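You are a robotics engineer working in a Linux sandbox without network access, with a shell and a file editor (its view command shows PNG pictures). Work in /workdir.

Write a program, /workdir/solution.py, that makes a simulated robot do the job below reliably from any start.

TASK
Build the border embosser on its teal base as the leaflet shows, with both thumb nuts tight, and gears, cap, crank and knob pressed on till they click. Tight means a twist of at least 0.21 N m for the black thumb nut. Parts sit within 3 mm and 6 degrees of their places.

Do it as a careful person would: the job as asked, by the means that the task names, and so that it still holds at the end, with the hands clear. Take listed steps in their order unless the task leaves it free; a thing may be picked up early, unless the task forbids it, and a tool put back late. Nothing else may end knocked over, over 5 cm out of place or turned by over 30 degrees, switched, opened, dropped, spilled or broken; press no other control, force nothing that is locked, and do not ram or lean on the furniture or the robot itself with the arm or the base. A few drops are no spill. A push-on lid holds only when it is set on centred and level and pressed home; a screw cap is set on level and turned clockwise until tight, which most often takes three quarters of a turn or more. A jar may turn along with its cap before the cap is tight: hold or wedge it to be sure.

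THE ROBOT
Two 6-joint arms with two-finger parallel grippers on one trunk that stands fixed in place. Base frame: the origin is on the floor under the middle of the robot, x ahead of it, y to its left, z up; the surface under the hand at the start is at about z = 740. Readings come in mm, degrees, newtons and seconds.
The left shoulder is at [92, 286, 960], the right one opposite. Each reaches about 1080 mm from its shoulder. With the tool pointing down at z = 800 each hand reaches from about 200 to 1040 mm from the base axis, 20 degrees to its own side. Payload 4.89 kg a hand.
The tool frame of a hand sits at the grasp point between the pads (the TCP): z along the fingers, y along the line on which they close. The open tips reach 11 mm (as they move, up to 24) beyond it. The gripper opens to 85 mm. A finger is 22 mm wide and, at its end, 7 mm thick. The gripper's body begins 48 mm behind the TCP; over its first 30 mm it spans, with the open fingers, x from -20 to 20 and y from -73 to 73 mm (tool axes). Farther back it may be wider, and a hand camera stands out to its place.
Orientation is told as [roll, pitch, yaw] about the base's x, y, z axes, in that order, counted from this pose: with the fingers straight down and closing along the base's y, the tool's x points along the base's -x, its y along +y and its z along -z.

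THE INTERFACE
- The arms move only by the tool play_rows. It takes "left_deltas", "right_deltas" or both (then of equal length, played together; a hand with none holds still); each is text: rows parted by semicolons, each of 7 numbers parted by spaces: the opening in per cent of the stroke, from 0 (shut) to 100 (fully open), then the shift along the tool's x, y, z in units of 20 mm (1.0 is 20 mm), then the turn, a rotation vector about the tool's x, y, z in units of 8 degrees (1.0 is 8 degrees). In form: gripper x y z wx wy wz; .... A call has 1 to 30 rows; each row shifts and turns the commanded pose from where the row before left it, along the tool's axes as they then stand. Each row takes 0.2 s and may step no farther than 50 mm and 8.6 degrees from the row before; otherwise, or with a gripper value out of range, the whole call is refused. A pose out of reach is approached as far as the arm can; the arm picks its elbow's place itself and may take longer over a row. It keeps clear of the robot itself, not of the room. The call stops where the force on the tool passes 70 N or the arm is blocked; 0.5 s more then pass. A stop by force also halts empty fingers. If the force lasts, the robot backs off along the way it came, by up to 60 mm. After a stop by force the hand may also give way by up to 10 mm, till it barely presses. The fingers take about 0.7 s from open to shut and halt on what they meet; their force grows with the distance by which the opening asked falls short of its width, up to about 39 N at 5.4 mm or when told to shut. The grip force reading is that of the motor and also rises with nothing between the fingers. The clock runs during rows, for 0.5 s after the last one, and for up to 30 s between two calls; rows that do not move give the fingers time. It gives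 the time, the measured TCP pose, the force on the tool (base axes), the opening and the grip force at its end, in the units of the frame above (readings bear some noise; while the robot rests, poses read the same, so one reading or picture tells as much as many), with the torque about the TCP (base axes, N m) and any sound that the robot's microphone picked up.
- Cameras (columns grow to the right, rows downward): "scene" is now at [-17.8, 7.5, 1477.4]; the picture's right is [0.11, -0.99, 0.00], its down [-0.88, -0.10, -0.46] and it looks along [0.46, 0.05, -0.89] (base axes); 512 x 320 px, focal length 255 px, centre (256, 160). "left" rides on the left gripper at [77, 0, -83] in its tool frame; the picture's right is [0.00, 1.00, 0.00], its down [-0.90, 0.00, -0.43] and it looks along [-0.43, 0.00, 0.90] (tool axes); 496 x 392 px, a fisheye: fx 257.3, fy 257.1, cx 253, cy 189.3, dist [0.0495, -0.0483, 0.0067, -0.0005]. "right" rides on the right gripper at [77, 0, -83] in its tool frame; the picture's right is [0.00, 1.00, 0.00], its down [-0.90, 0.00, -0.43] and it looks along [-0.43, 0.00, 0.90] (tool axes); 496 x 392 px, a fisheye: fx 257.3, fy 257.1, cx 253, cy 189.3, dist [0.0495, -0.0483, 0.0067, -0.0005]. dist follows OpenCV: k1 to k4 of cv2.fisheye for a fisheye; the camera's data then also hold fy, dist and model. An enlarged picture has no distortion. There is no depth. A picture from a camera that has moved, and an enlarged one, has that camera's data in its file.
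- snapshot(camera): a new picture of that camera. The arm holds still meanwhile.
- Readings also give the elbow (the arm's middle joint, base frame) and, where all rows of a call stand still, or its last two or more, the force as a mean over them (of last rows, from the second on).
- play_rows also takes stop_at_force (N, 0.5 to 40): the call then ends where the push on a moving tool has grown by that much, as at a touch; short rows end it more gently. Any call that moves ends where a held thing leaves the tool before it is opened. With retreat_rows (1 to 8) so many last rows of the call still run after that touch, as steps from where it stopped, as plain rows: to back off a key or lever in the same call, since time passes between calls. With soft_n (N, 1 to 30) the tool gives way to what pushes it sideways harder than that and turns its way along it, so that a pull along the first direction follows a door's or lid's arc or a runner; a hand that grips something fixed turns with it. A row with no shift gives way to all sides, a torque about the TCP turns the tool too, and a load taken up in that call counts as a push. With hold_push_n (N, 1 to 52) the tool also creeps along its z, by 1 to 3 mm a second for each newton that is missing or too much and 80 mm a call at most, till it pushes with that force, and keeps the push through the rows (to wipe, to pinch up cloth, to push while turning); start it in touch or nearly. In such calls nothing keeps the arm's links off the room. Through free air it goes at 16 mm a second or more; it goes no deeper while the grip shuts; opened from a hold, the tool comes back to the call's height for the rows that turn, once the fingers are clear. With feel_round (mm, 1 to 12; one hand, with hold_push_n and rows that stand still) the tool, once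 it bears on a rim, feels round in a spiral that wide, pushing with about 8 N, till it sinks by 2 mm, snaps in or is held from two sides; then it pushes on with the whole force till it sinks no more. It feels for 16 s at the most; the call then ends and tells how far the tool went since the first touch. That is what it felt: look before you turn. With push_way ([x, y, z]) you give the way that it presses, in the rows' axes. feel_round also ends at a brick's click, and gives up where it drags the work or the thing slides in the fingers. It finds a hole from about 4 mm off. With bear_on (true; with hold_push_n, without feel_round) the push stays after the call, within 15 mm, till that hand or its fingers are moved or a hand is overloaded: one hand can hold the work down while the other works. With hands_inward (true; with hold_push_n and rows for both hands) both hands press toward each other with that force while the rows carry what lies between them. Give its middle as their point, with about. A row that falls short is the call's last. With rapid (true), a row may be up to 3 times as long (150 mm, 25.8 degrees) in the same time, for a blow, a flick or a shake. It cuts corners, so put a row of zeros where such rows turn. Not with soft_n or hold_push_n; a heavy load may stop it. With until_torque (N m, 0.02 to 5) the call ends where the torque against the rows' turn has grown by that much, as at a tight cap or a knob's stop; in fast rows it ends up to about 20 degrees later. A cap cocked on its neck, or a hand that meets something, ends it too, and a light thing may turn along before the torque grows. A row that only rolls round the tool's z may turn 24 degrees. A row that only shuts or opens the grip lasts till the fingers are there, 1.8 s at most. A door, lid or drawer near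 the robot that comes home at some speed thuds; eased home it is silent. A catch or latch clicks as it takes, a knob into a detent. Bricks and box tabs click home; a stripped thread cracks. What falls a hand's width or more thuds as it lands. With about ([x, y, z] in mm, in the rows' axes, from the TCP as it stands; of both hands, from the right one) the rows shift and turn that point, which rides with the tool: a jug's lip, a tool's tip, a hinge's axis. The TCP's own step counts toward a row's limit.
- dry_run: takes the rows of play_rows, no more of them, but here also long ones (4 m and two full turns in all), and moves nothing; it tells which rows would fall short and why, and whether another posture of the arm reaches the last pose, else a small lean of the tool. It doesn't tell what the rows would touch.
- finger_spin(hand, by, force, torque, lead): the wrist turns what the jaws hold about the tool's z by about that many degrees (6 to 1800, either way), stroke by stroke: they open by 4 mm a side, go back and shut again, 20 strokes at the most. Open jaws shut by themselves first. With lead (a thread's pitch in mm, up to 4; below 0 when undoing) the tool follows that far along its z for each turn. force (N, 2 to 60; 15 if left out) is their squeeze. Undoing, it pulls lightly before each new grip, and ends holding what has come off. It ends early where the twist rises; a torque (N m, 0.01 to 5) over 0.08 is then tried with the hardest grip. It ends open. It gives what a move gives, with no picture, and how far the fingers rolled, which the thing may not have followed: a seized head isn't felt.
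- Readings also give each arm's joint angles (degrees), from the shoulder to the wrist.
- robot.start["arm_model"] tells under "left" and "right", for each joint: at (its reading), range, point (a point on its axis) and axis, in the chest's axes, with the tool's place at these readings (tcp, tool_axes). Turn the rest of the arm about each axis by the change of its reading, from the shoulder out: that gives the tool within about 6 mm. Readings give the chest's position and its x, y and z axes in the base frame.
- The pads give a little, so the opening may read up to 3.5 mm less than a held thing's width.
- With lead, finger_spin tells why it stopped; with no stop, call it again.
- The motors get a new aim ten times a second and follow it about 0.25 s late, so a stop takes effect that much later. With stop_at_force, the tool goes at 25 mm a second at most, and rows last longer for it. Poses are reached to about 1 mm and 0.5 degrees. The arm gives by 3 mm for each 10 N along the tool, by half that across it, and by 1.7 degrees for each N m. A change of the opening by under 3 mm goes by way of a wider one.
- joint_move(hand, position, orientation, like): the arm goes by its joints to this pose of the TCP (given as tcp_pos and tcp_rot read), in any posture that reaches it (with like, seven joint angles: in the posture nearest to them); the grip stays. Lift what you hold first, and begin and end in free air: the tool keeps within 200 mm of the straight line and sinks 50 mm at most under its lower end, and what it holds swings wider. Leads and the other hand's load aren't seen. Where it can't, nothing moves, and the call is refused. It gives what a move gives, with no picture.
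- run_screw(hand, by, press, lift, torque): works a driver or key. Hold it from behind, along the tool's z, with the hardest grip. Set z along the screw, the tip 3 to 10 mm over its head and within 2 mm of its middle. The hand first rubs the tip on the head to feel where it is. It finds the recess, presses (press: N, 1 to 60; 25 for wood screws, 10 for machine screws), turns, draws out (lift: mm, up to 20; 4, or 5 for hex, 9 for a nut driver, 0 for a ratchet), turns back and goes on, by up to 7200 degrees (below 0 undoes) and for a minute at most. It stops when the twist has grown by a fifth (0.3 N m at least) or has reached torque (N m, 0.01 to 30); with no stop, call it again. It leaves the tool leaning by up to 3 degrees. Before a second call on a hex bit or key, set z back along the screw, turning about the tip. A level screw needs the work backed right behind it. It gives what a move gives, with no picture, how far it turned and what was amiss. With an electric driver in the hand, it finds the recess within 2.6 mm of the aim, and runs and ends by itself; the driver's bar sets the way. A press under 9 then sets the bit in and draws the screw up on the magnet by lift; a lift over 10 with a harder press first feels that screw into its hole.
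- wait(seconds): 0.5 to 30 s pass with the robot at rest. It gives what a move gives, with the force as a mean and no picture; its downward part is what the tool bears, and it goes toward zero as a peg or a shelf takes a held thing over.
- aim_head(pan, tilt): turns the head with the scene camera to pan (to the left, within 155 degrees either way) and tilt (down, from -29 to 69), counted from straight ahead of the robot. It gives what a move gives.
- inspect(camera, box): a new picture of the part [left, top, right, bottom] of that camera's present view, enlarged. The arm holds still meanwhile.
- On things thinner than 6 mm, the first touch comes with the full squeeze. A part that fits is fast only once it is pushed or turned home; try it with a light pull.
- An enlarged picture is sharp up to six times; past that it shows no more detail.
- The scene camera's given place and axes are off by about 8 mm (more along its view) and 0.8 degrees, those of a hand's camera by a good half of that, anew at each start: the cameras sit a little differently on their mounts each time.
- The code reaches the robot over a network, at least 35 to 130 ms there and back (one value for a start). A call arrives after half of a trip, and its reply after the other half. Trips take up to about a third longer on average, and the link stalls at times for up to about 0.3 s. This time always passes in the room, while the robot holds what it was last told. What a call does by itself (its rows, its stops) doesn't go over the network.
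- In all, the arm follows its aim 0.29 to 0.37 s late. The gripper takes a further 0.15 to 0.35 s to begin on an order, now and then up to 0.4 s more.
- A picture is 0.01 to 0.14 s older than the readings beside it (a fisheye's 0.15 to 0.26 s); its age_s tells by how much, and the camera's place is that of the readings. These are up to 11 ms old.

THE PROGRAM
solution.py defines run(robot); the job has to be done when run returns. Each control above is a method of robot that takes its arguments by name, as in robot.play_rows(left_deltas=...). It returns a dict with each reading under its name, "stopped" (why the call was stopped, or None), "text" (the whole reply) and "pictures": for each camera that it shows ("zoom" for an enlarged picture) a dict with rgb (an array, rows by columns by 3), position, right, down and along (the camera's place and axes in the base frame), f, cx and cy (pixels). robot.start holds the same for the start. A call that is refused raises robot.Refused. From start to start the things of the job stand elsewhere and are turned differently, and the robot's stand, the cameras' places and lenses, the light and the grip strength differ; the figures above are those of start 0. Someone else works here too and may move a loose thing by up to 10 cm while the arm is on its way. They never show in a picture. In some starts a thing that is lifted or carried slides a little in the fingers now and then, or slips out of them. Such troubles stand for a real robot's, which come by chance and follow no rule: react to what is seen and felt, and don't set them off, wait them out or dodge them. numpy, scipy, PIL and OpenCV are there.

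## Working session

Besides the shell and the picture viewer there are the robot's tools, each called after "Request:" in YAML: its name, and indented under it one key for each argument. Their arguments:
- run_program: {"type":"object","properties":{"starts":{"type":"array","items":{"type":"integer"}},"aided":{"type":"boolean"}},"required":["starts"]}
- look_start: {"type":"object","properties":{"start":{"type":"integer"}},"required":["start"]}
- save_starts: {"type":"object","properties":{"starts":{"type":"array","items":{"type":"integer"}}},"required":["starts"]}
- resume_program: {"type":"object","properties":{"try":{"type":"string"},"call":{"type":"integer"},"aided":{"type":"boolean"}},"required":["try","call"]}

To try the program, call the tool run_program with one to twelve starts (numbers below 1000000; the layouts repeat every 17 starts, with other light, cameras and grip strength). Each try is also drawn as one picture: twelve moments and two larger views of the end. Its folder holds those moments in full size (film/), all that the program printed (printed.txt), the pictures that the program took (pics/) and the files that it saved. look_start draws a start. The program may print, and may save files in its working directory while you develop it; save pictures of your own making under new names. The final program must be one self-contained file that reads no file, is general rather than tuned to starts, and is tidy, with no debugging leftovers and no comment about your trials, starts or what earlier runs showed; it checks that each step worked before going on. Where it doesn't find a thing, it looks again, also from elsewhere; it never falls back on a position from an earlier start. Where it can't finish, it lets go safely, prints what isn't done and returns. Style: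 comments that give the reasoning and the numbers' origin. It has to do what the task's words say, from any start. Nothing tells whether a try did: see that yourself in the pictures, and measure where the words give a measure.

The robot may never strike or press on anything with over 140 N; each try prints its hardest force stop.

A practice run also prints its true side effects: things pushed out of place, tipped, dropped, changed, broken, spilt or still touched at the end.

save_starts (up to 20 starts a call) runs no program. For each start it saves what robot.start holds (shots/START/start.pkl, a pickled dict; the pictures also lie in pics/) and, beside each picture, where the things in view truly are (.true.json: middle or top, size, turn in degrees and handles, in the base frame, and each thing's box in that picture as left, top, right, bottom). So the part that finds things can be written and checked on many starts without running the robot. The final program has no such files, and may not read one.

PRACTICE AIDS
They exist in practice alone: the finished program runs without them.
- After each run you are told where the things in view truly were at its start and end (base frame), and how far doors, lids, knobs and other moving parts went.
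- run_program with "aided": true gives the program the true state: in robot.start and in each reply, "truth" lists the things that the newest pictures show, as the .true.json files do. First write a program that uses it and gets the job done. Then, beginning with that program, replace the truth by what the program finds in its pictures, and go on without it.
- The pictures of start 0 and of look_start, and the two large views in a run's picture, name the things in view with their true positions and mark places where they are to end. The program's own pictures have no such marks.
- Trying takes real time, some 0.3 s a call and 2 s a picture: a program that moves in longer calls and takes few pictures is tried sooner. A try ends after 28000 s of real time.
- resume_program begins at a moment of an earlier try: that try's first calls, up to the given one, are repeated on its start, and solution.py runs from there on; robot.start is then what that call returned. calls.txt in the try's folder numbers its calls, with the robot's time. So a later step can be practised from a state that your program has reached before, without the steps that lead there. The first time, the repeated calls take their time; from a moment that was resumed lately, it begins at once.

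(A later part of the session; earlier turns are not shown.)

```bash
cd /workdir; cat src/60_grasps.py src/65_seats.py
```

```text
# ---------------------------------------------------------------------------------------------
# Choosing grasps
# ---------------------------------------------------------------------------------------------

class Grasp:
    """The tool's pose in a part's frame, and how poorly it holds there."""

    def __init__(self, tool, grip):
        self.tool, self.grip, self.width = tool, grip, grip[1]
        self.slant = round(angle_between(tool.axis, -Z))
        self.cost = 0.0

    def contact(self, face):
        """The points of the grip's face that lie under the pads (22 by 37 mm)."""
        x, _, z = self.tool.local(face).T
        z -= tip_depth(self.width)
        return face[(abs(x) < 10) & (z < -0.4) & (z > -36)]


def spread(lo, hi, step):
    return np.linspace(lo, hi, 1 + int(np.ceil((hi - lo) / step)))


def face_of(grip, steps=(2, 2, 1)):
    return np.array(list(itertools.product(*map(spread, grip[2], grip[3], steps))))


def extent(points):
    return np.linalg.norm(np.ptp(points, axis=0)) if len(points) else 0.0


@cache
def grasps(kind):
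    """The ways to hold a part. The longer the line on which it meets the pads, the less it can
    swivel between them."""
    found = {}
    for grip in kind.grips:
        closing, width, lo, hi = grip
        face, spots = face_of(grip), face_of(grip, (14, 14, np.clip((hi[2] - lo[2]) / 7, 1.5, 9)))
        if closing is not None:
            ways = [closing, -closing]
        else:
            ways = [turn(a * Z) @ Y for a in (range(0, 360, 30) if kind.period else [0])]
        hand, down = hand_balls(width + 1.4, True), -X if closing is Z else -Z
        for way, angle in itertools.product(ways, range(-165, 181, 15)):
            if closing is Z and not kind.period and angle:
                continue
            R = turn(angle * way) @ np.column_stack([np.cross(way, down), way, down])
            choices = ((0.5, 2, 4, 7), (0, -4, 4)) if angle % 180 else ((1.5, 2.5, 3.5), (0,))
            for spot, depth, off in itertools.product(spots, *choices):
                grasp = Grasp(Pose(R, spot + R @ (off, 0, depth - tip_depth(width))), grip)
                under = grasp.contact(face)
                if extent(under) < 2.9:
                    continue
                lever = np.linalg.norm((under.mean(0) - kind.balance)[:2])
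                grasp.cost = 6 / min(extent(under), 30) + 0.03 * lever + 0.03 * abs(off)
                key = (width, angle, *way, *np.round(grasp.tool.t / (0.1 * kind.shape.reach + 0.5 if angle % 180 else 1)))
                if ((key not in found or grasp.cost < found[key].cost) and
                        (kind.shape.distance(grasp.tool(hand[:, :3])) - hand[:, 3]).min() > 0.25):
                    found[key] = grasp
    return list(found.values())


def alike(kind, pose):
    """The poses in which the part fills the same room."""
    R = pose.R
    if not kind.period and 3 < pose.tilt < 177:
        level = unit(np.cross(Z, pose.axis))
        R = np.column_stack([np.cross(level, pose.axis), level, pose.axis])
    poses = [Pose(R @ turn(a * Z), pose.t) for a in range(0, 360, kind.period or 15)]
    if kind.reversible:
        poses += [p @ Pose(turn(180 * Y), kind.shape.height * Z) for p in poses]
    return poses


def backed(tool, by):
    return tool.shifted(-by * tool.axis)


LEVELS = FIXTURES[:3]
HOVER = 70.0  # from this far back the hand camera has the grasp in the middle of its picture
RELEASE_PLAY = 3.0


def gap_costs(gaps, least, weight):
    return np.where(gaps < least, np.inf, weight / np.maximum(gaps, least))


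def first_costs(options, poses, play, bodies):
    """For each grasp and pose of the part, what the tool's tilt and the room at its tips cost."""
    R, t = stacked([grasp.tool for grasp in options])
    turns, places = stacked(poses)
    up = np.einsum("pi,gij->gpj", turns[:, 2], R)
    # The tool should point down, and its two fingers should reach equally far down.
    costs = (np.degrees(np.arccos(np.clip(-up[..., 2], -1, 1))) / 40) ** 2 + 4 * abs(up[..., 1])
    costs[costs > 3.5] = np.inf
    g, p = np.nonzero(np.isfinite(costs))
    if len(g):
        widths = np.array([grasp.width for grasp in options])
        tips = np.stack([np.stack([x + 0 * widths, side * (widths / 2 + play + 3.5), tip_depth(widths) - 4], 1)
                         for x in (-7, 7) for side in (1, -1)], 1)
        tips = np.einsum("gij,gkj->gki", R, tips) + t[:, None]
        tips = np.einsum("nij,nkj->nki", turns[p], tips[g]) + places[p, None]
        costs[g, p] += gap_costs(clearance(tips, 3.5, bodies, 12), 0.7, 1.0)
    return costs


def hand_costs(arm, tools, costs, width, play, bodies, rise):
    """Adds what it costs to have the whole hand at these poses, where it comes or goes along its
    fingers, open by play on each side, and plumb by rise while shut. Infinite if it cannot."""
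    costs = costs.copy()
    open_way = [lambda t, by=by: backed(t, by) for by in (0, 8, 20, 40, HOVER)]
    shut_way = [lambda t, by=by: t.shifted(by * Z) for by in spread(0, rise, 20)]
    live = np.flatnonzero(np.isfinite(costs))
    if not len(live):
        return costs
    ok, roll = arm.reachable([move(tools[k]) for k in live
                              for move in (open_way[0], open_way[-1], shut_way[-1])])
    # Far over on the other arm's side there is little room to move.
    over = np.maximum([-arm.sign * tools[k].t[1] - 100 for k in live], 0)
    costs[live] += np.where(ok.reshape(-1, 3).all(1), 0.4 * (roll[::3] / 120) ** 2 + over / 300, np.inf)
    # What has failed here before is tried last. Matrices that differ by 0.6 are 25 degrees apart.
    for miss in arm.misses:
        costs[live] += [2 * (np.linalg.norm(tools[k].t - miss.t) < HOVER + 10
                             and np.linalg.norm(tools[k].R - miss.R) < 0.6) for k in live]
    for group, least, weight in ((LEVELS, 0.5, 0.2), ([b for b in bodies if b not in LEVELS], 0.8, 2.5)):
        live = np.flatnonzero(np.isfinite(costs))
        if len(live):
            gaps = np.min([gaps_along(arm, [move(tools[k]) for k in live for move in way], opening,
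                                      group, fine=True, enough=12).reshape(len(live), -1).min(1)
                           for way, opening in ((open_way, width + 2 * play), (shut_way, width))], 0)
            costs[live] += gap_costs(gaps, least, weight)
    return costs


class Plan:
    """An arm takes the part, in one of its alike poses, with the fingers open by play a side."""

    def __init__(self, arm, part, grasp, start, play, cost):
        self.arm, self.part, self.grasp = arm, part, grasp
        self.start, self.play, self.cost = start, play, cost
        self.direct = False


def best_end(arm, grasp, ends, bodies, rise, costs=None):
    """Of the ends, the one where a part so held is best let go, and what that costs."""
    if costs is None:
        costs = first_costs([grasp], ends, RELEASE_PLAY, bodies)[0]
    costs = hand_costs(arm, [end @ grasp.tool for end in ends], costs, grasp.width, RELEASE_PLAY,
                       bodies, rise)
    return ends[costs.argmin()], costs.min()


def plan_move(arm, part, options, ends, bodies, rise=20):
    """The cheapest plan to bring the part to one of the ends with one of the grasps, or None."""
    starts, best = alike(part.kind, part.pose), None
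    giving = first_costs(options, ends, RELEASE_PLAY, bodies)
    # The wider the fingers open round the part, the less a wrong guess of its place matters.
    for play, narrow in ((5, 0), (2.5, 0.7)):
        taking = first_costs(options, starts, play, bodies) + narrow
        least = taking.min(1) + giving.min(1) + [grasp.cost for grasp in options]
        tried, since = Counter(), 0
        for k in np.argsort(least):
            grasp, limit = options[k], best.cost if best else np.inf
            # The first costs leave out at least 0.45 for the gaps round the hand.
            if least[k] + 0.45 >= limit or since > 8:
                break
            # Grasps that differ only in depth mostly fail alike.
            family = (grasp.width, grasp.tool.R.tobytes())
            tried[family] += 1
            if tried[family] > 4:
                continue
            since += best is not None
            take = hand_costs(arm, [p @ grasp.tool for p in starts], taking[k], grasp.width, play, bodies, 20)
            if np.isfinite(take.min()):
                cost = grasp.cost + take.min() + best_end(arm, grasp, ends, bodies, rise, giving[k])[1]
                if cost < limit:
                    best = Plan(arm, part, grasp, starts[take.argmin()], play, cost)
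    return best


def plan_push(arm, part, bodies):
    """The cheapest way to push a part toward more room with the shut fingertips: its cost, the
    tool's pose behind the part, and the stroke. A long part may be pushed near an end."""
    skin, middle = part.pose(part.shape.skin), part.pose(part.kind.balance)
    steps, options = np.arange(0, 61, 5), []
    for angle in range(0, 360, 15):
        way, aside = turn(angle * Z).T[:2]
        along, across = (skin - middle) @ way, (skin - middle) @ aside
        for off in (0, across.min() + 5, across.max() - 5)[:3 if np.ptp(across) > 40 else 1]:
            # What is ahead of the fingers slides till it meets something.
            ahead = abs(across - off) < 14
            gaps = clearance(skin[ahead] + Z + steps[:, None, None] * way, 0, bodies)
            length = steps[np.cumprod(gaps > min(gaps[0], 0) - 1).sum() - 1]
            end = middle + length * way
            if length < 10 or not within(end, TABLE, min(25, middle[0] - TABLE[0] - 1)):
                continue
            room = clearance(end[None, None], 0, [b for b in bodies if b not in LEVELS], 80)[0]
            cost = 3 - room / 30 - length / 120 + 2 * within(end, BASE) + 0.03 * abs(off)
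            for back, z, yaw, lean in itertools.product(
                    (12, 18), spread(skin[ahead, 2].min() + 3, skin[ahead, 2].max() - 3, 5)[:4],
                    range(0, 360, 90), (0 * X, 25 * X, -25 * X, 25 * Y, -25 * Y)):
                R = turn(lean) @ tool_axes(angle + yaw)
                tip = middle * (1, 1, 0) + off * aside + (along[ahead].min() - back) * way + z * Z
                options.append((cost + 0.02 * abs(lean).sum() + 0.03 * (z - part.lowest),
                                Pose(R, tip - tip_depth(0) * R[:, 2]), (length + back - 12) * way))
    if not options:
        return np.inf, None, None
    costs, starts, strokes = zip(*options)
    tips = placed(starts, [(x, 0, tip_depth(0) - 8) for x in (-3, 3)])
    costs = np.where(clearance(tips, 7.5, bodies + [part]) > 0, costs, np.inf)
    costs = hand_costs(arm, starts, costs, 0, 0, bodies + [part], 0)
    for k in np.argsort(costs)[:np.isfinite(costs).sum()]:
        tools = [starts[k].shifted(share * strokes[k]) for share in spread(0, 1, 0.2)]
        if np.isfinite(hand_costs(arm, tools, np.zeros(len(tools)), 0, 0, bodies, 0)).all():
            return costs[k], starts[k], strokes[k]
    return np.inf, None, None


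def free_spots(arm, near, bodies, count=3):
    """Roomy places on the arm's half of the board, or on the table, not far from near."""
    spots = np.array([(x, arm.sign * y, 0.0) for x in range(-150, 51, 20) for y in range(60, 421, 20)])
    spots[:, 2] = ground(spots)
    spots = spots[(within(spots, BOARD, 30) | ~within(spots, BOARD, -45)) & ~within(spots, BASE, -45)]
    room = clearance((spots + 8 * Z)[:, None], 0, [b for b in bodies if b not in LEVELS], 70)
    worth = np.where(room > 25, room - 0.05 * np.linalg.norm(spots - near, axis=1), -np.inf)
    chosen = []
    while len(chosen) < count and np.isfinite(worth.max()):
        chosen.append(spots[worth.argmax()])
        worth[np.linalg.norm(spots - chosen[-1], axis=1) < 70] = -np.inf
    return chosen


def rest_poses(kind, rest, spots):
    """The ways to lay a part on one of the spots in this rest. If the fingertips land first, it
    drops the last 2 mm."""
    spins = (0, 180) if kind.period != 360 and abs(rest[2, 2]) < 0.99 else (0,)
    return [resting(kind, turn(yaw * Z) @ rest @ turn(spin * Z), spot, spot[2] + 2).pose
            for spot in spots for yaw in range(0, 360, 30) for spin in spins]


def best_rest(arm, kind, grasp, spots, bodies):
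    """Where a part so held is best laid down, or None. One that is left lying will next be
    taken with the hand leaning toward its top, so there has to be room for that."""
    for rest in kind.rests:
        ends = rest_poses(kind, rest, spots)
        costs = first_costs([grasp], ends, RELEASE_PLAY, bodies)[0]
        if 25 < ends[0].tilt < 170:
            later = [backed(Pose(turn(heading(end.axis) * Z) @ tool_axes(0, 50), end(kind.shape.centre)), by)
                     for end in ends for by in (25, 90)]
            gaps = gaps_along(arm, later, STROKE, [b for b in bodies if b not in LEVELS])
            costs += 5 * (1 - arm.reachable(later)[0] * gaps.clip(0) / 30).reshape(-1, 2).max(1)
        end, cost = best_end(arm, grasp, ends, bodies, 20, costs)
        if np.isfinite(cost):
            return end
    return None


# ---------------------------------------------------------------------------------------------
# The leaflet
# ---------------------------------------------------------------------------------------------

class Seat:
    """Where a part belongs.

    gates: the heights above that place at which it has to find a hole or a rod, each with the
        kind of part that the rod belongs to if that can stand askew.
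    width: of the grip by which it is put there, if that matters.
    slant: the most that the hand may lean then.
    top: for a part that clicks: how wide the fingers are and how high above the part's underside
        they bear, if they have to press it from above.
    """

    def __init__(self, name, kind, place, gates, yaw=0, width=None, slant=0, top=None):
        self.name, self.kind, self.pose = name, kind, Pose(turn(yaw * Z), place)
        self.gates = [gate if isinstance(gate, tuple) else (gate, None) for gate in gates]
        self.entry = self.gates[0][0]
        self.width, self.slant, self.top = width, slant, top

    def ends(self, drop=1.5):
        """A little high: a part drops the last bit by itself if the fingertips land first."""
        return [pose.shifted(drop * Z) for pose in alike(self.kind, self.pose) if pose.tilt < 90]

    def holds(self, part):
        """Whether the part is seen well, and within about two thirds of the task's tolerances."""
        return part.sharp > 0.55 and np.linalg.norm(part.pose.t - self.pose.t) < 2.2 and part.pose.tilt < 4

    @property
    def grasps(self):
        return [g for g in grasps(self.kind) if g.slant <= self.slant and self.width in (None, g.width)]


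# The heights follow from the parts' sizes. Holes and slots in the base are 9 deep; a spacer adds
# 52, the bridge 10, a bush's flange 6, a gear 16 and the crank's hub 25.
BRASS_TOP, BLACK_TOP = 19 + BRASS_ROLLER.shape.height, 19 + BLACK_ROLLER.shape.height
LEFT, RIGHT = SHAFT_Y, -SHAFT_Y
SEATS = [
    Seat("left bush in the base", BUSH, (0, LEFT, 18), [9]),
    Seat("right bush in the base", BUSH, (0, RIGHT, 18), [9]),
    Seat("far guide", GUIDE, (SLOT_X, 0, 18), [9], yaw=90),
    Seat("near guide", GUIDE, (-SLOT_X, 0, 18), [9], yaw=90),
    Seat("brass roller", BRASS_ROLLER, (0, LEFT, 19), [14], slant=60),
    Seat("black roller", BLACK_ROLLER, (0, RIGHT, 19), [14], slant=60),
    Seat("left spacer", SPACER, (0, POST_Y, 27), [POST_TOP - 27]),
    Seat("right spacer", SPACER, (0, -POST_Y, 27), [POST_TOP - 27]),
    Seat("bridge", BRIDGE, (0, 0, 79),
         [(BRASS_TOP - 79, BRASS_ROLLER), (BLACK_TOP - 79, BLACK_ROLLER), POST_TOP - 79]),
    Seat("left bush in the bridge", BUSH, (0, LEFT, 80), [(BRASS_TOP - 80, BRASS_ROLLER), 9]),
    Seat("right bush in the bridge", BUSH, (0, RIGHT, 80), [(BLACK_TOP - 80, BLACK_ROLLER), 9]),
    Seat("left thumb nut", NUT, (0, POST_Y, 89), [POST_TOP - 89]),
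    Seat("right thumb nut", NUT, (0, -POST_Y, 89), [POST_TOP - 89]),
    Seat("orange gear", ORANGE_GEAR, (0, LEFT, 95.5), [BRASS_TOP - 95.5], width=17.6, top=(21, 10)),
    Seat("yellow gear", YELLOW_GEAR, (0, RIGHT, 95.5), [BLACK_TOP - 95.5], width=17.6, top=(21, 10)),
    Seat("cap", CAP, (0, RIGHT, 112.5), [BLACK_TOP - 112.5], top=(0, 12)),
    Seat("crank", CRANK, (0, LEFT, 111), [BRASS_TOP - 111], yaw=-90, width=17.7, top=(0, 25)),
    Seat("knob", KNOB, (0, LEFT - PIN_X, 136), [(16, CRANK)], top=(0, 34.6))]
```

```bash
cd /workdir; cat src/70_bench.py
```

```text
# ---------------------------------------------------------------------------------------------
# Keeping track of the parts
# ---------------------------------------------------------------------------------------------

# Patches of 265 mm that cover the board and the table round it, and then the rest of the table.
NEAR_PATCHES = [(-135, 110), (65, 110), (65, 330), (-135, 330)]
FAR_PATCHES = [(-135, 540), (65, 540), (230, 540), (230, 330)]


class Bench:
    """The two arms and what is known of the parts."""

    def __init__(self, robot):
        self.robot = robot
        self.arms = left, right = Arm(robot, "left"), Arm(robot, "right")
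        left.other, right.other = right, left
        self.loose = []
        self.built = {}

    def bodies(self, *without):
        return FIXTURES + [p for p in self.loose + list(self.built.values()) if p not in without]

    @property
    def needed(self):
        return Counter(seat.kind for seat in SEATS if seat not in self.built)

    def arms_for(self, spot):
        return sorted(self.arms, key=lambda arm: -arm.sign * spot[1])

    def use(self, arm):
        park(arm.other, self.bodies())

    def update(self, views, leading, doubted=None):
        """Brings the list of loose parts into line with new pictures."""
        known, guesses = [], []
        for part in self.loose:
            others = self.bodies(part)
            if part is doubted or any(share_in_sight(v, part, others[1:]) > 0.7 for v in leading):
                refit = fit_loose(part, views, others)
                (known if convincing(refit, 0.7) and part is not doubted else guesses).append(refit)
            else:
                known.append(part)
        found = known + find_parts(self.needed, leading, views, known + list(self.built.values()), guesses)
        # The base's holes and marks can pass for parts, so only a missing part can be there.
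        missing = self.needed - Counter(p.kind for p in found if not within(p.centre, BASE))
        self.loose = [p for p in found if p.kind in missing or not within(p.centre, BASE)]
        keep("update", views, None, self, leading, doubted)

    def patch_views(self, arm, patches, yaw=0):
        bodies = self.bodies() + [UNKNOWN_PARTS]
        park(arm.other, bodies)
        return [view_pair(arm, np.array([x, arm.sign * y, 15.0]), 265, 420, yaw, bodies)
                for x, y in patches]

    def take_in(self, pairs):
        self.update([view for pair in pairs for view in pair], [pair[0] for pair in pairs if pair])

    def get_bearings(self):
        locate_kit(self.robot, self.arms)
        pairs = []
        for arm in self.arms:
            park(arm.other, FIXTURES + [UNKNOWN_PARTS])
            calibrate(arm)
            pairs += self.patch_views(arm, NEAR_PATCHES)
        # The bridge has its own rests on the board; the pictures tell whether it is there.
        self.loose = [Part(BRIDGE, Pose(t=(BRIDGE_START_X, 0, 19)))]
        self.take_in(pairs)
        note("survey", sorted(Counter(p.kind.name for p in self.loose).items()))

    def look_at(self, spot, size, distance, bodies, doubted=None, first=None, yaw=0):
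        for arm in [first, first.other] if first else self.arms_for(spot):
            self.use(arm)
            views = view_pair(arm, spot, size, distance, yaw, bodies)
            if views:
                self.update(views, views[:1], doubted)
                return

    def look_round(self, spot):
        """Looks for what was moved from here or fell here."""
        note("look round", spot)
        spot = np.array([np.clip(spot[0], -160, 75), spot[1], 15.0])
        self.look_at(spot, 300, 430, self.bodies() + [UNKNOWN_PARTS])

    def examine(self, part, arm=None, yaw=0):
        """Looks at a part closely. Gives it as it is then seen, or None if it is not there."""
        for by in (0, 120):
            self.look_at(part.centre, 2 * part.shape.reach + 80, 260, self.bodies(), part, arm, yaw + by)
            near = [p for p in self.loose if np.linalg.norm(p.centre - part.centre) < 30]
            note("examined", part.kind.name, part.centre, round(part.pose.tilt), [(p.kind.name, p.centre - part.centre, round(p.pose.tilt), round(float(p.sharp), 2), round(float(p.coloured), 2)) for p in near])
            same = [p for p in near if p.kind is part.kind]
            if same:
                return min(same, key=lambda p: np.linalg.norm(p.centre - part.centre))
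        self.look_round(part.centre)
        return None

    def searches(self):
        """Ever wider searches; yields after each."""
        yield
        surplus = Counter(part.kind for part in self.loose) - self.needed
        for part in sorted(self.loose, key=lambda part: part.sharp):
            if part in self.loose and (part.kind in surplus or 0 < part.sharp < 0.6):
                self.examine(part)
                yield
        for patches, yaw in ((NEAR_PATCHES, 50), (FAR_PATCHES, 0), (NEAR_PATCHES, -50)):
            for arm in self.arms:
                self.take_in(self.patch_views(arm, patches, yaw))
                yield

    def find(self, kind):
        for _ in self.searches():
            parts = [part for part in self.loose if part.kind is kind]
            if parts:
                return parts
        raise NotFound(f"no {kind.name} is to be seen")

    # -----------------------------------------------------------------------------------------
    # Handling
    # -----------------------------------------------------------------------------------------

    def plan_aside(self, parts, rests):
        """The best plan to lay one of the parts on a free spot, as nearly upright as can be."""
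        for rest in rests:
            plans = [plan_move(arm, part, grasps(part.kind), rest_poses(
                part.kind, rest, free_spots(arm, part.centre, self.bodies(part))), self.bodies(part))
                     for part in parts for arm in self.arms]
            if any(plans):
                return min(filter(None, plans), key=lambda plan: plan.cost)
        return None

    def plan_for(self, seat, parts, choosy=False):
        """The best plan to take one of the parts straight to the seat, else to a better place.
        An awkward straight plan gives way to an easy detour: to any if choosy, else only to one
        that stands the part up."""
        plans = [plan_move(arm, part, seat.grasps, seat.ends(), self.bodies(part), seat.entry + 6)
                 for part in parts for arm in self.arms]
        if not any(plans):
            return self.plan_aside(parts, seat.kind.rests)
        plan = min(filter(None, plans), key=lambda plan: plan.cost - 2 * plan.part.sharp)
        plan.direct = True
        rests = [R for R in seat.kind.rests if choosy or R[2, 2] > plan.part.pose.axis[2] + 0.2]
        detour = plan.cost > 5.5 and self.plan_aside(parts, rests)
        return detour if detour and detour.cost + 2 < plan.cost else plan

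    def grip(self, plan):
        arm, grasp, part = plan.arm, plan.grasp, plan.part
        self.use(arm)
        travel(arm, backed(plan.start @ grasp.tool, HOVER), self.bodies(),
               opening=min(grasp.width + 2 * plan.play, STROKE))
        # A last look, from where the errors of the camera's mount matter least.
        view = arm.look(part.centre, 2 * part.shape.reach + 40)
        seen = fit(part, [view], self.bodies(part)[1:], springs((0.8, 0.8, 0.2), (0.5, 0.5, 2)), (1.8, 1.2, 0.8, 0.6))
        note("  hover", seen.centre - part.centre, seen.sharp)
        keep("hover", [view], seen)
        if seen.sharp < 0.5 * part.sharp:
            raise Trouble(f"the {part.kind.name} is no longer where it was")
        tool = seen.pose @ part.pose.inverse() @ plan.start @ grasp.tool
        stopped = (arm.line(backed(tool, 7), step=5, stop_at_force=4)
                   or arm.line(tool, step=1.5, stop_at_force=4))
        if not stopped:
            arm.settle(tool, 1.6)
        if tool.local(arm.pose.t)[2] < -2.2 or np.linalg.norm(arm.pose.t - tool.t) > 4:
            note("  short", tool.local(arm.pose.t), stopped)
            arm.misses.append(tool)
            self.withdraw(arm)
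            raise Trouble(f"the fingers did not get down to the {part.kind.name}")
        arm.set_fingers(0)
        note("  gripped", grasp.width, arm.width, float(arm.reading("gripper_force")), tool.local(arm.pose.t), arm.force)
        if not width_fits(arm, grasp):
            arm.misses.append(tool)
            arm.set_fingers(min(max(grasp.width, arm.width) + 2 * plan.play, STROKE))
            self.withdraw(arm)
            raise Trouble(f"the fingers missed the {part.kind.name}")
        # The pads centre the part across; along them it stays where it lay.
        arm.load = Part(part.kind, grasp.tool.inverse().shifted(-tool.local(arm.pose.t) * (1, 0, 1)))
        arm.grasp = grasp
        self.loose.remove(part)

    def take(self, plan):
        """Grips the part and lifts it a little."""
        self.grip(plan)
        arm, tool = plan.arm, plan.arm.pose
        arm.line(tool.shifted(25 * Z), step=10, rest=3)
        if not width_fits(arm, plan.grasp):
            arm.misses.append(tool)
        self.check_load(arm)

    def check_load(self, arm, pushed=False):
        """Looks how the part sits in the fingers. Gives whether it has slid."""
        if not width_fits(arm, arm.grasp):
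            raise Trouble(f"the {arm.load.kind.name} has left the grip")
        tool, load = arm.pose, arm.load
        view = arm.look(tool(load.centre) - 6 * Z, min(2 * load.shape.reach + 45, 135))
        part = find_in_hand(view, tool, tip_depth(arm.width), load, self.bodies()[1:], pushed)
        # The camera tells the slide and the swivel; across, the pads know better.
        swivel = (turn_vector(part.pose.R @ (tool @ load.pose).R.T) @ tool.R)[1]
        shift = (tool.local(part.centre) - load.centre) * (1, 0, 1)
        slid = part.sharp > 0.4 and (np.linalg.norm(shift) > 2 or abs(swivel) > 6)
        note("  in hand", "SLID" if slid else "", tool.local(part.centre) - load.centre, swivel, part.sharp, part.coloured, arm.width)
        keep("hand", [view], Part(load.kind, tool @ load.pose), self)
        if part.sharp > 0.4:
            load.pose = load.pose.turned(swivel * Y, load.centre).shifted(shift)
        return slid

    def withdraw(self, arm):
        arm.line(backed(arm.pose, 20), step=10)
        arm.line(backed(arm.pose, HOVER - 20), rest=3)

    def let_go(self, arm, play=RELEASE_PLAY):
        arm.set_fingers(min(max(arm.width, arm.grasp.width) + 2 * play, STROKE))
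        arm.load = None

    def put_aside(self, arm):
        """Lays the part in the hand on a free spot, as nearly upright as the grasp allows."""
        kind, bodies = arm.load.kind, self.bodies()
        spots = free_spots(arm, arm.pose.t, bodies)
        for _ in range(3):
            end = best_rest(arm, kind, held(arm), spots, bodies)
            if end is None:
                # No rest suits: lay it down as it hangs.
                end = resting(kind, (arm.pose @ arm.load.pose).R, spots[0], spots[0][2] + 2).pose
            note("  aside", end.t, end.tilt)
            travel(arm, (end @ held(arm).tool).shifted(30 * Z), bodies)
            if not self.check_load(arm):
                break
        tool = end @ held(arm).tool
        if not arm.line(tool.shifted(3 * Z), step=4, stop_at_force=4):
            arm.line(tool.shifted(-5 * Z), step=0.7, stop_at_force=2.5)
        note("  set down", arm.pose.t - tool.t)
        part = Part(kind, arm.pose @ arm.load.pose)
        part.sharp = 1.0
        self.loose.append(part)
        self.let_go(arm, 7)
        self.withdraw(arm)
        return part

    def nudge(self, part):
        """Pushes a part out of a corner where the fingers cannot get round it."""
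        plans = [(*plan_push(arm, part, self.bodies(part)), arm) for arm in self.arms]
        cost, start, stroke, arm = min(plans, key=lambda plan: plan[0])
        if not np.isfinite(cost):
            raise Trouble(f"the fingers have no room round the {part.kind.name}")
        note("nudge", part.kind.name, part.centre, stroke, start.t, start.tilt, cost)
        self.use(arm)
        travel(arm, backed(start, HOVER), self.bodies(), opening=0)
        arm.misses.append(start)
        if not arm.line(start, step=5, stop_at_force=4):
            arm.line(start.shifted(stroke), step=4, stop_at_force=8)
            note("  nudged", arm.pose.t - start.t, arm.force)
            arm.line(arm.pose.shifted(-4 * unit(stroke)))
        self.withdraw(arm)
        self.look_at(part.centre + stroke / 2, 200, 330, self.bodies() + [UNKNOWN_PARTS], part)

    def remove(self, part):
        """Lays a part that is in the way on a free spot; if it cannot be gripped, nudges it."""
        part = self.examine(part)
        plan = part and self.plan_aside([part], part.kind.rests)
        note("remove", part and part.kind.name, bool(plan))
        if plan:
            self.take(plan)
            self.put_aside(plan.arm)
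        elif part:
            self.nudge(part)

    def neighbours(self, body):
        """The loose parts within a hand's breadth, the nearest first. The bridge stays put."""
        gaps = {part: clearance(body.pose(body.shape.skin)[None], 0, [part], 90)[0]
                for part in self.loose if part is not body and part.kind is not BRIDGE}
        return sorted((part for part in gaps if gaps[part] < 90), key=gaps.get)

    def make_room(self, part):
        """Takes away a loose neighbour if that can help, else nudges the part itself."""
        near = self.neighbours(part)
        without = self.bodies(part, *near)
        if any(plan_move(arm, part, grasps(part.kind), rest_poses(
                part.kind, rest, free_spots(arm, part.centre, without)), without)
               for rest in part.kind.rests for arm in self.arms):
            for other in near:
                if self.plan_aside([other], other.kind.rests):
                    return self.remove(other)
        return self.nudge(part)

    def fetch(self, seat):
        """Takes a part in a grasp that suits the seat, and gives the arm that holds it. A part
        that lies on its side or its head is first stood up, a quarter turn at a time."""
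        laid = None
        for _ in range(12):
            # What has fallen on the base would be in the way now or later.
            strays = [part for part in self.loose if within(part.centre, BASE)]
            if any(part.kind is not seat.kind for part in strays):
                self.remove(next(part for part in strays if part.kind is not seat.kind))
                continue
            parts = strays or self.find(seat.kind)
            plan = self.plan_for(seat, parts, laid is None)
            if plan:
                part = self.examine(plan.part, plan.arm, tool_yaw(plan.start @ plan.grasp.tool))
            else:
                part = self.examine(parts[0])
            if not part:
                continue
            plan = self.plan_for(seat, [part], laid is None)
            crowd = [p for p in self.neighbours(Part(seat.kind, seat.pose)) if p is not part]
            if not plan:
                self.make_room(part)
            elif crowd and not plan.direct and laid and laid.overlaps(part) and part.pose.tilt < 25:
                # The part stands free and upright, so it is the seat that lacks room.
                self.remove(crowd[0])
            else:
                note("plan", plan.arm.side, plan.direct, plan.grasp.width, plan.grasp.slant, plan.grasp.tool.t[2] - tip_depth(plan.grasp.width), plan.play, plan.cost)
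                self.take(plan)
                if plan.direct:
                    return plan.arm
                laid = self.put_aside(plan.arm)
        raise Trouble(f"no {seat.kind.name} could be taken in a grasp that suits its seat")


def width_fits(arm, grasp):
    """The pads give, so the opening reads up to 3.5 mm less than the part's width."""
    return -3.7 < arm.width - grasp.width < 2


def held(arm):
    """The grasp as the part now sits in the fingers."""
    return Grasp(arm.load.pose.inverse(), arm.grasp.grip)
```

```bash
cd /workdir; cat src/80_job.py; cat dev/hook.py; cat dev/r1.py; cat dev/r4.py
```

```text
# ---------------------------------------------------------------------------------------------
# Putting the parts in their places
# ---------------------------------------------------------------------------------------------

THREAD_PITCH = 1.25  # M8
THREAD_START = 7.0  # a nut slips over its post's tip till it is this far above the bridge
# Tight is 0.21 N m. The wrist's reading is good to about 0.04, so the nuts get a good deal more.
NUT_TWIST = 0.3


class Job(Bench):
    def built_of(self, kind):
        return next(part for part in self.built.values() if part.kind is kind)

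    def sight(self, arm, seat, hover):
        """How far off its place each rod stands. A roller leans in its bush till the second bush
        holds it, and the crank turns with its roller."""
        kinds = [kind for _, kind in seat.gates if kind]
        offsets = {None: np.zeros(3)}
        if not kinds:
            return offsets
        # From here the camera looks past the load, nearly straight down on the rods.
        asides = [hover.shifted(hover.R @ (-50, side * 45, 0) + 10 * Z) for side in (1, -1)]
        for goal in sorted(asides, key=lambda pose: np.linalg.norm(pose.t - arm.pose.t)):
            if find_path(arm, goal, arm.width, self.bodies()) is not None:
                travel(arm, goal, self.bodies())
                break
        for kind in kinds:
            rod = self.built_of(kind)
            tip = np.array([PIN_X if kind is CRANK else 0, 0, rod.shape.height])
            true = next(s.pose for s in SEATS if s.kind is kind)
            view = arm.look(true(tip) - 15 * Z, 100)
            others = self.bodies(rod)[1:] + [Part(arm.load.kind, arm.pose @ arm.load.pose)]
            if kind is CRANK:
                turns, stiffness = [a * Z for a in range(-24, 25, 3)], springs((0.5, 0.5, 0.5), (0.4, 0.4, 10))
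            else:
                turns = [(a, b, 0) for a in (-1.5, 0, 1.5) for b in (-1.5, 0, 1.5)]
                stiffness = springs((0.3, 0.3, 0.3), (2, 2, 1))
            seen = best_of([fit(Part(kind, true.turned(by, true(8 * Z))), [view], others, stiffness,
                                (1.8, 1.2, 0.8, 0.6), true, 8 * Z) for by in turns])
            offsets[kind] = (seen.pose(tip) - true(tip)) * (1, 1, 0) * (seen.sharp > 0.4)
            note("  sighted", kind.name, offsets[kind], seen.sharp)
            keep("sight", [view], seen, self)
        return offsets

    def choose_end(self, arm, seat):
        """The part's pose in the seat that suits the hand best, as the part now sits in it."""
        grasp, face = held(arm), face_of(arm.grasp.grip)
        hold, meant = (extent(g.contact(face)) for g in (grasp, arm.grasp))
        if hold >= min(0.4 * meant, 9) and grasp.slant <= seat.slant + 8:
            # The hand may have gripped deeper than planned, by its own error of about 1 mm.
            for drop in (1.5, 3):
                end, cost = best_end(arm, grasp, seat.ends(drop), self.bodies(), seat.entry + 6)
                if np.isfinite(cost):
                    return end.shifted(-drop * Z)
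        raise Trouble(f"the {seat.kind.name} has slid too far in the fingers")

    def hover(self, arm, seat):
        """Holds the part above its seat. Gives the tool's pose in the seat, and the offsets."""
        def above(end):
            return (end @ held(arm).tool).shifted((seat.entry + 22) * Z)

        end = self.choose_end(arm, seat)
        offsets = self.sight(arm, seat, above(end))
        for _ in range(3):
            travel(arm, above(end).shifted(offsets[seat.gates[0][1]]), self.bodies())
            if not self.check_load(arm):
                break
            end = self.choose_end(arm, seat)
        return end @ held(arm).tool, offsets

    def wiggle(self, arm, tool, seat, angle):
        """Turns the part about its axis while pushing, till it sinks: teeth find their gaps."""
        top = arm.pose.t[2]
        for way in (1, 1, -1, -1, -1, 1):
            axis = (arm.pose @ arm.load.pose).t
            arm.push(4, [arm.pose.turned(way * angle * k / 4 * Z, axis) for k in range(1, 5)])
            note("  wiggled", arm.pose.t - tool.t)
            if arm.pose.t[2] < top - 2:
                return

    def lower(self, arm, seat, tool, offsets, attempt):
        """Lowers the part through its gates till it bears. Gives whether it passed them all."""
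        def height():
            return arm.pose.t[2] - tool.t[2]

        def down_to(z, step, force):
            # Straight down from where the hand is aimed, giving way to what pushes it sideways.
            at = arm.aimed_at + 0.1 * arm.force * (1, 1, 0)
            stopped = arm.line(Pose(tool.R, (at[0], at[1], tool.t[2] + z)), step=step, stop_at_force=force)
            note("  down", z, arm.pose.t - tool.t, arm.force, stopped and stopped[:60])
            return stopped

        for gate, rod in seat.gates:
            goal = tool.shifted(offsets[rod] + min(gate + 3, height()) * Z)
            if arm.line(goal, step=3, stop_at_force=7) and height() > gate + 3.5:
                return False
            arm.settle(goal, 0.6, (1, 1, 0))
            note("  gate", gate, arm.pose.t - goal.t, arm.force)
            if down_to(gate - 4, 1, 5) and height() > gate - 2.5:
                # A loose rod only leans along with the feeling, so it is first sighted again.
                if rod and rod is not CRANK and attempt < 2:
                    return False
                stopped = arm.push(8, feel_round=3)
                note("  felt", arm.pose.t - tool.t, stopped)
                if height() > gate - 2.5:
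                    return False
        bottom = THREAD_START if seat.kind is NUT else 0
        for _ in range(3):
            if height() < bottom + 12 or not down_to(bottom + 9, 4, 8):
                down_to(bottom - 2.5, 1.2, 6)
            if height() < bottom + 2.5 or arm.clicked:
                break
            if seat.kind is YELLOW_GEAR:
                self.wiggle(arm, tool, seat, 8)
                tool = Pose(arm.pose.R, tool.t)
        return True

    def seated(self, arm, seat):
        """Whether the part in the hand is seen to be down in its seat."""
        self.check_load(arm, pushed=True)
        pose = arm.pose @ arm.load.pose
        off = pose.t - seat.pose.t - (THREAD_START if seat.kind is NUT else 0) * Z
        note("  seated?", off, pose.tilt)
        return (np.linalg.norm(off[:2]) < (12 if seat.kind is KNOB else 3.5) and abs(off[2]) < 3.5
                and min(pose.tilt, 180 - pose.tilt) < 8)

    def insert(self, arm, seat):
        for attempt in range(4):
            tool, offsets = self.hover(arm, seat)
            arm.clicked = False
            self.lower(arm, seat, tool, offsets, attempt)
            if arm.clicked and seat.top or self.seated(arm, seat):
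                return
            self.lift_out(arm, seat)
        raise Trouble(f"the {seat.name} does not go in")

    def lift_out(self, arm, seat):
        rise = seat.pose.t[2] + seat.entry + 22 - (arm.pose @ arm.load.pose).t[2]
        arm.line(arm.pose.shifted(rise * Z), step=5, rest=3)

    def press(self, arm, seat):
        """Presses harder and harder, and gives whether the part has clicked. The pads hold about
        20 N by friction; if that is too little, the fingertips press on the part's top."""
        place = (arm.pose @ arm.load.pose).t
        for force in (9, 13, 17):
            if not arm.clicked:
                arm.push(force)
                note("  pressed", force, arm.clicked)
        if arm.clicked:
            return True
        width, height = seat.top
        self.let_go(arm)
        tool = Pose(tool_axes(tool_yaw(arm.pose)), place + (height - 0.5 + tip_depth(width)) * Z)
        arm.line(tool.shifted(7 * Z), step=6)
        arm.set_fingers(width)
        arm.line(tool.shifted(-5 * Z), step=1, stop_at_force=5)
        for force in (15, 25, 35):
            if not arm.clicked:
                arm.push(force)
                note("  pressed on top", force, arm.clicked)
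        return arm.clicked

    def spin(self, arm, by, **options):
        reply = arm.call("finger_spin", hand=arm.side, by=by, lead=np.sign(by) * THREAD_PITCH, **options)
        arm.opening = arm.width
        note("  spun", arm.pose.t, extra(reply))
        return reply["text"]

    def tighten(self, arm):
        """Runs the nut down, and gives whether it is tight on the bridge: that takes six turns
        from the thread's start, while a cocked nut jams at once."""
        arm.push(4)
        arm.load, top = None, arm.pose.t[2]
        for _ in range(4):
            if "rose to the torque" in self.spin(arm, 1800, torque=NUT_TWIST):
                return top - arm.pose.t[2] > THREAD_START / 2
        return False

    def straighten_crank(self, arm, seat):
        """With the knob in the hand, turns the crank back to where the leaflet shows it."""
        off = (arm.pose @ arm.load.pose).t - seat.pose.t
        note("  crank off", off)
        if abs(off[0]) > 1:
            arm.line(arm.pose.shifted(-off * (1, 1, 0)), step=1, rest=1, stop_at_force=8)

    def fit_over_seat(self, seat, views, up_to):
        """The part as it best fits the pictures anywhere up to this far above its seat."""
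        seen = best_of([fit(Part(seat.kind, seat.pose.shifted(z * Z)), views, self.bodies()[1:],
                            springs((0.5, 0.5, 3), (1.5, 1.5, 5))) for z in spread(0, up_to, 3)])
        note("  in seat", seen.pose.t - seat.pose.t, seen.pose.tilt, seen.sharp, seen.coloured, seen.score)
        keep("seat", views, seen, self)
        return seen

    def see_in_seat(self, arm, seat):
        """Whether the part is seen in its seat; if not at once, then from two more sides."""
        part = Part(seat.kind, seat.pose)
        size = 2 * part.shape.reach + 40
        views = [arm.look(part.centre, size)]
        if seat.holds(self.fit_over_seat(seat, views, 9)):
            return True
        views += view_pair(arm, part.centre, size, 240, tool_yaw(arm.pose), self.bodies() + [part])
        return seat.holds(self.fit_over_seat(seat, views, 9))

    def retrieve(self, seat):
        """A part that was dropped may have fallen into its seat or onto its rod, where it is
        not looked for as a loose part. Lifts it out, and gives the arm that holds it, if any."""
        arm, top = self.arms_for(seat.pose.t)[0], Part(seat.kind, seat.pose.shifted(seat.entry * Z))
        self.use(arm)
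        views = view_pair(arm, top.centre - seat.entry / 2 * Z, 2 * top.shape.reach + seat.entry + 30,
                          260, 0, self.bodies() + [top])
        part = self.fit_over_seat(seat, views, seat.entry)
        if not convincing(part, 0.55):
            return None
        self.loose = [p for p in self.loose if not p.overlaps(part)] + [part]
        plan = self.plan_for(seat, [part])
        note("retrieve", plan and (plan.direct, plan.cost))
        if not (plan and plan.direct):
            return None
        self.grip(plan)
        self.take_out(plan.arm, seat)
        return plan.arm

    def grip_again(self, arm, seat, tool, load):
        """Grips a part where it was let go."""
        travel(arm, backed(tool, HOVER), self.bodies() + [Part(seat.kind, tool @ load.pose)],
               opening=arm.grasp.width + 2 * RELEASE_PLAY)
        arm.line(tool, step=3, stop_at_force=4)
        arm.set_fingers(0)
        arm.load = load

    def take_out(self, arm, seat):
        for _ in range(2 if seat.kind is NUT else 0):
            self.spin(arm, -1400)
            # Undoing ends with the fingers shut once the nut has come off.
            if width_fits(arm, arm.grasp):
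                break
        arm.set_fingers(0)
        self.lift_out(arm, seat)
        self.check_load(arm, pushed=True)

    def is_fast(self, arm):
        """Whether the part stands a light pull. A roller has about 1 mm of end play."""
        tool = arm.pose
        fast = arm.line(tool.shifted(5 * Z), step=0.5, stop_at_force=3) and arm.force[2] < -1.5
        note("  pulled", arm.pose.t - tool.t, arm.force, fast)
        if fast:
            arm.line(tool, rest=1)
        return fast

    def build(self, seat, again):
        arm = again and self.retrieve(seat) or self.fetch(seat)
        for _ in range(3):
            self.insert(arm, seat)
            tool, load = arm.pose, arm.load
            tight = seat.kind is NUT and self.tighten(arm)
            if seat.top and self.press(arm, seat) and seat.kind is KNOB and arm.load:
                self.straighten_crank(arm, seat)
            if arm.load:
                self.let_go(arm)
            self.withdraw(arm)
            # A click, or a nut's twist after its full way down, proves more than a picture.
            if tight or seat.top and arm.clicked:
                return
            seen = seat.kind is not NUT and self.see_in_seat(arm, seat)
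            if seen and not seat.top:
                return
            self.grip_again(arm, seat, tool, load)
            # The click may have gone unheard.
            if seen and self.is_fast(arm):
                self.let_go(arm)
                self.withdraw(arm)
                return
            self.take_out(arm, seat)
        raise Trouble(f"the {seat.name} does not stay in")

    def free_hands(self):
        """Lays down what a hand still holds. Gives the places where the hands were at work."""
        spots = []
        for arm in self.arms:
            if np.linalg.norm(arm.pose.t - arm.home.t) < 20:
                continue
            spots.append(arm.pose.t)
            if arm.load and width_fits(arm, arm.grasp):
                self.put_aside(arm)
            else:
                arm.load = None
                if gaps_along(arm, [arm.pose], STROKE, self.bodies())[0] < 25:
                    arm.set_fingers(min(arm.width + 2 * RELEASE_PLAY, STROKE))
                    self.withdraw(arm)
        return spots

    def work(self):
        self.get_bearings()
        for seat in SEATS:
            save_state(self, SEATS.index(seat))
            for arm in self.arms:
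                arm.misses.clear()
            for attempt in range(7):
                try:
                    if attempt:
                        for spot in self.free_hands():
                            self.look_round(spot)
                    self.build(seat, attempt > 0)
                    self.built[seat] = Part(seat.kind, seat.pose)
                    break
                except NotFound:
                    raise
                except Trouble as trouble:
                    print(f"{seat.name}: {trouble}")
            else:
                raise Trouble(f"the {seat.name} could not be put in")
        save_state(self, 18)

    def leave(self):
        self.free_hands()
        for arm in self.arms:
            park(arm, self.bodies())


def run(robot):
    job = Job(robot)
    for step in (job.work, job.leave):
        try:
            step()
        except Trouble as trouble:
            print(f"Stopped: {trouble}.")
    missing = [seat.name for seat in SEATS if seat not in job.built]
    print(f"Not done: {', '.join(missing)}." if missing else "The embosser is built.")

import pickle, time
np.set_printoptions(suppress=True, precision=2, linewidth=220)
T0 = time.time()
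def note(*a):
    print('%5.0f' % (time.time() - T0), 'k%d' % KEPT[0], *[np.round(x, 2) if isinstance(x, (float, np.floating)) else x for x in a], flush=True)
def pack(v):
    return dict(rgb=cv2.imencode('.png', v.rgb)[1], pic={k: x for k, x in v.picture.items() if k != 'rgb'}, R=v.pose.R, t=v.pose.t, gain=v.gain, side=v.side,
                raw=(v.raw.R, v.raw.t), tool=(v.blockers[0].pose.R, v.blockers[0].pose.t), width=getattr(v, 'width', 85.0))
def unpack(d):
    pic = dict(d['pic'], rgb=cv2.imdecode(d['rgb'], 1))
    v = View(pic, Pose(d['R'], d['t']), d.get('gain', 1.0), finger_bodies(Pose(*d['tool']), d['width'])); v.picture = pic; v.side = d['side']; v.raw = Pose(*d['raw']); v.width = d['width']
    return v
KEPT = [0]
def PL(L): return [(KINDS.index(p.kind), p.pose.R, p.pose.t, p.sharp, p.coloured, p.score) for p in L]
def LP(L):
    out = []
    for i, R, t, *r in L:
        out.append(Part(KINDS[i], Pose(R, t)))
        if r: out[-1].sharp, out[-1].coloured, out[-1].score = r
    return out
def keep(tag, views, part=None, b=None, leading=(), doubted=None):
    KEPT[0] += 1
    pickle.dump((tag, [pack(v) for v in views], part and PL([part])[0], b and dict(loose=PL(b.loose), built=PL(b.built.values()), leading=[views.index(v) for v in leading], doubted=doubted and PL([doubted]))), open(f'k{KEPT[0]:03d}_{tag}.pkl', 'wb'))
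class Counted:
    def __init__(s, robot, n=0): s.r, s.n, s.start, s.Refused = robot, n, robot.start, robot.Refused
    def __getattr__(s, k):
        f = getattr(s.r, k)
        def g(**a):
            s.n += 1; return f(**a)
        return g
def save_state(b, k):
    pickle.dump(dict(k=k, n=b.robot.n, start={x: b.robot.start[x] for x in ('arm_model', 'chest position')}, loose=PL(b.loose), built=PL(b.built.values()),
        arms=[(a.kit.R, a.kit.t, a.lean, a.mount, a.bias, a.gain, a.opening) for a in b.arms]), open(f'state{k}.pkl', 'wb'))
    note('=== step', k, SEATS[k].name if k < len(SEATS) else 'end', 'after call', b.robot.n)
def load_state(robot, path):
    S = pickle.load(open(path, 'rb')); r = Counted(robot, S['n']); r.start = dict(robot.start, **S['start']); b = Job(r)
    b.loose, b.built = LP(S['loose']), dict(zip(SEATS, LP(S['built'])))
    for a, s in zip(b.arms, S["arms"]): R, t, a.lean, a.mount, a.bias, a.gain, a.opening = s; a.kit = Pose(R, t)
    return b, S['k']
def extra(reply):
    return ' | '.join(l for l in reply['text'].split('\n') if not l.startswith(('left_', 'right_', 'clock', 'chest', 'head pan')))

import traceback
_run = run
_leave = Job.leave
def final_look(self):
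    try:
        if len(self.built) == len(SEATS):
            arm = self.arms[0] if np.linalg.norm(self.arms[0].pose.t - self.arms[0].home.t) > 20 else self.arms[1]
            views = view_pair(arm, np.array([0, 0, 115.]), 190, 300, 90 * arm.sign, self.bodies())
            out = []
            for s in SEATS[-7:]:
                p = fit(Part(s.kind, s.pose), views, self.bodies(self.built[s])[1:], springs((2, 2, 2), (1.5, 1.5, 5)))
                out.append(f'{s.kind.name} {(p.pose.t - s.pose.t).round(1)} {p.sharp:.2f}' + (f' yaw {p.pose.yaw:.1f}' if s.kind is CRANK else ''))
            note('FINAL', ' | '.join(out)); keep('final', views, None, self)
    except Trouble as t: print('final look', t)
    _leave(self)
Job.leave = final_look
def run(robot):
    try:
        _run(Counted(robot))
    except Exception:
        print(traceback.format_exc())
    print(' ' * 2500)

import traceback
_run = run
_leave = Job.leave
def final_look(self):
    try:
        if len(self.built) == len(SEATS):
            arm = self.arms[0] if np.linalg.norm(self.arms[0].pose.t - self.arms[0].home.t) > 20 else self.arms[1]
            views = view_pair(arm, np.array([0, 0, 115.]), 190, 300, 90 * arm.sign, self.bodies())
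            out = []
            for s in SEATS[-7:]:
                p = fit(Part(s.kind, s.pose), views, self.bodies(self.built[s])[1:], springs((2, 2, 2), (1.5, 1.5, 5)))
                out.append(f'{s.kind.name} {(p.pose.t - s.pose.t).round(1)} {p.sharp:.2f}' + (f' yaw {p.pose.yaw:.1f}' if s.kind is CRANK else ''))
            note('FINAL', ' | '.join(out)); keep('final', views, None, self)
    except Trouble as t: print('final look', t)
    _leave(self)
Job.leave = final_look
def run(robot):
    try:
        _run(Counted(robot))
    except Exception:
        print(traceback.format_exc())
    print(' ' * 2500)

# dev only: opens the fingers on the way to practise the recoveries
_travel, _r1 = travel, run
CH = {}
def travel(arm, goal, bodies, opening=None, rest=3):
    job = CH.get('job')
    if job and arm.load and len(job.built) in CH['drops']:
        seat = SEATS[len(job.built)]; part = goal @ arm.load.pose
        if np.linalg.norm((part.t - seat.pose.t)[:2]) < 8:
            CH['drops'].remove(len(job.built)); rng = CH['rng']
            path = find_path(arm, goal, arm.width, bodies, True)
            dense = [q for a, b in zip([arm.pose] + path, path) for q in blend(a, b, 8, 8)]
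            back = rng.choice([0, 0, 1, 2, 4, 7]); at = dense[max(len(dense) - 1 - back, 0)]
            _travel(arm, at, bodies)
            note('CHAOS drop', seat.name, (arm.pose @ arm.load.pose).t - seat.pose.t)
            arm.set_fingers(min(arm.width + 14, 85)); arm.set_fingers(0)
            raise Trouble('the held thing left the tool')
    _travel(arm, goal, bodies, opening, rest)
_init = Job.__init__
def init(self, robot):
    _init(self, robot); CH['job'] = self
    CH['rng'] = rng = np.random.default_rng(int(robot.start['pictures']['scene']['rgb'].sum()))
    CH['drops'] = set(int(k) for k in rng.choice([0, 1, 2, 3, 6, 7], 2, replace=False)) | set(int(k) for k in rng.choice(range(9, 18), 3, replace=False))
    note('CHAOS plan', sorted(CH['drops']))
Job.__init__ = init
```

```bash
cd /workdir; cat dev/k.py dev/sim.py dev/show.sh; grep -n "step 8" -A 25 runs/022_start94/printed.txt | cut -c1-230 | head -50
```

```text
"""k.py run idx... : kept views with overlay"""
from geo import *
def kept(run,i):
    f=glob.glob(f'/workdir/runs/{run}/k{int(i):03d}_*.pkl')[0]; tag,vs,p,*r=pickle.load(open(f,'rb')); kept.extra=r and r[0]
    return tag,[unpack(v) for v in vs],p and LP([p])[0]
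if __name__=='__main__':
    ims=[]
    for a in sys.argv[1:]:
        if '_' in a: run=a; continue
        tag,vs,p=kept(run,a)
        for v in vs:
            im=draw(v,[p] if p else LP(kept.extra['loose']) if kept.extra else [],1); im=cv2.resize(im,(400,400),interpolation=cv2.INTER_AREA) if im.shape[0]==im.shape[1] else cv2.resize(cv2.copyMakeBorder(im,0,max(im.shape)-im.shape[0],0,max(im.shape)-im.shape[1],0),(400,400)); cv2.putText(im,f'{a} {tag}',(3,12),0,.45,(255,0,0)); ims.append(im)
    mont(ims,'/workdir/tmp/s.png',4,1)
"""offline helpers: a job from a saved state, with arms placed by hand"""
from k import *
class Fake:
    Refused=KeyError
def job_at(run,k):
    n=int(run.split('start')[1]); r=Fake(); r.start=pickle.load(open(f'/workdir/shots/{n%17}/start.pkl','rb'))
    b,_=load_state(r,f'/workdir/runs/{run}/state{k}.pkl')
    for a in b.arms: put(a,a.home)
    return b
def put(arm,pose,width=85):
    raw=arm.kit@pose; R=arm.lean.T@raw.R
    arm.reply=dict(arm.reply); arm.reply[arm.side+'_tcp_pos']=raw.t; arm.reply[arm.side+'_tcp_rot']=Rotation.from_matrix(R@DOWN).as_euler('xyz',degrees=True); arm.reply[arm.side+'_width']=width
#!/bin/bash
# show.sh run [from-pattern]
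sed -n "/${2:-.}/,\$p" /workdir/runs/$1/printed.txt | sed -E 's/  +/ /g; s/\[ /[/g; s/ \]/]/g; s/stopped in row ([0-9]+) \([a-z]+ hand\): /STOP\1 /; s/the force on the tool changed by as much as was asked/force/; s/; the commanded pose now lies on the row.s line, as far along as the tool got//; s/; the commanded pose is now the measured one/ (rebased)/; s/(left|right) joints allow a turn about the tool.s z of: \[[^]]*\]//' | cut -c1-${3:-230} | grep -v '^ *$'
196: 1137 k91 === step 8 bridge after call 486
197- 1152 k92 examined bridge [-129.91   -0.08   24.31] 1 [('bridge', array([-0.06,  0.2 , -0.01]), 0, 0.98, 0.95)]
198- 1152 k92 plan left True 38 0 8.0 5 1.37
199- 1158 k92   hover [-0.08  0.19  0.07] 0.99
200- 1166 k93   gripped 38 0.0 11.4 [-1.34 -0.07 -2.69] [-2.7  2.3  9.3]
201-bridge: the fingers missed the bridge
202- 1170 k93 look round [-129.5     2.52  120.17]
203- 1183 k94   in seat [0. 0. 0.] 0.0 0.0 0.0 0.0
204-Stopped: no bridge is to be seen.
205-Not done: bridge, left bush in the bridge, right bush in the bridge, left thumb nut, right thumb nut, orange gear, yellow gear, cap, crank, knob.
206-                                                                                                                                                                                                                                  
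```

```bash
cd /workdir/dev; export OMP_NUM_THREADS=1; python k.py 022_start94 92 93 94 95 96; ls ../runs/022_start94 | grep -E "k09[0-9]"
```

```text
k090_hand.pkl
k091_seat.pkl
k092_update.pkl
k093_hover.pkl
k094_update.pkl
k095_seat.pkl
k096_update.pkl
k097_update.pkl
k098_update.pkl
k099_update.pkl
```

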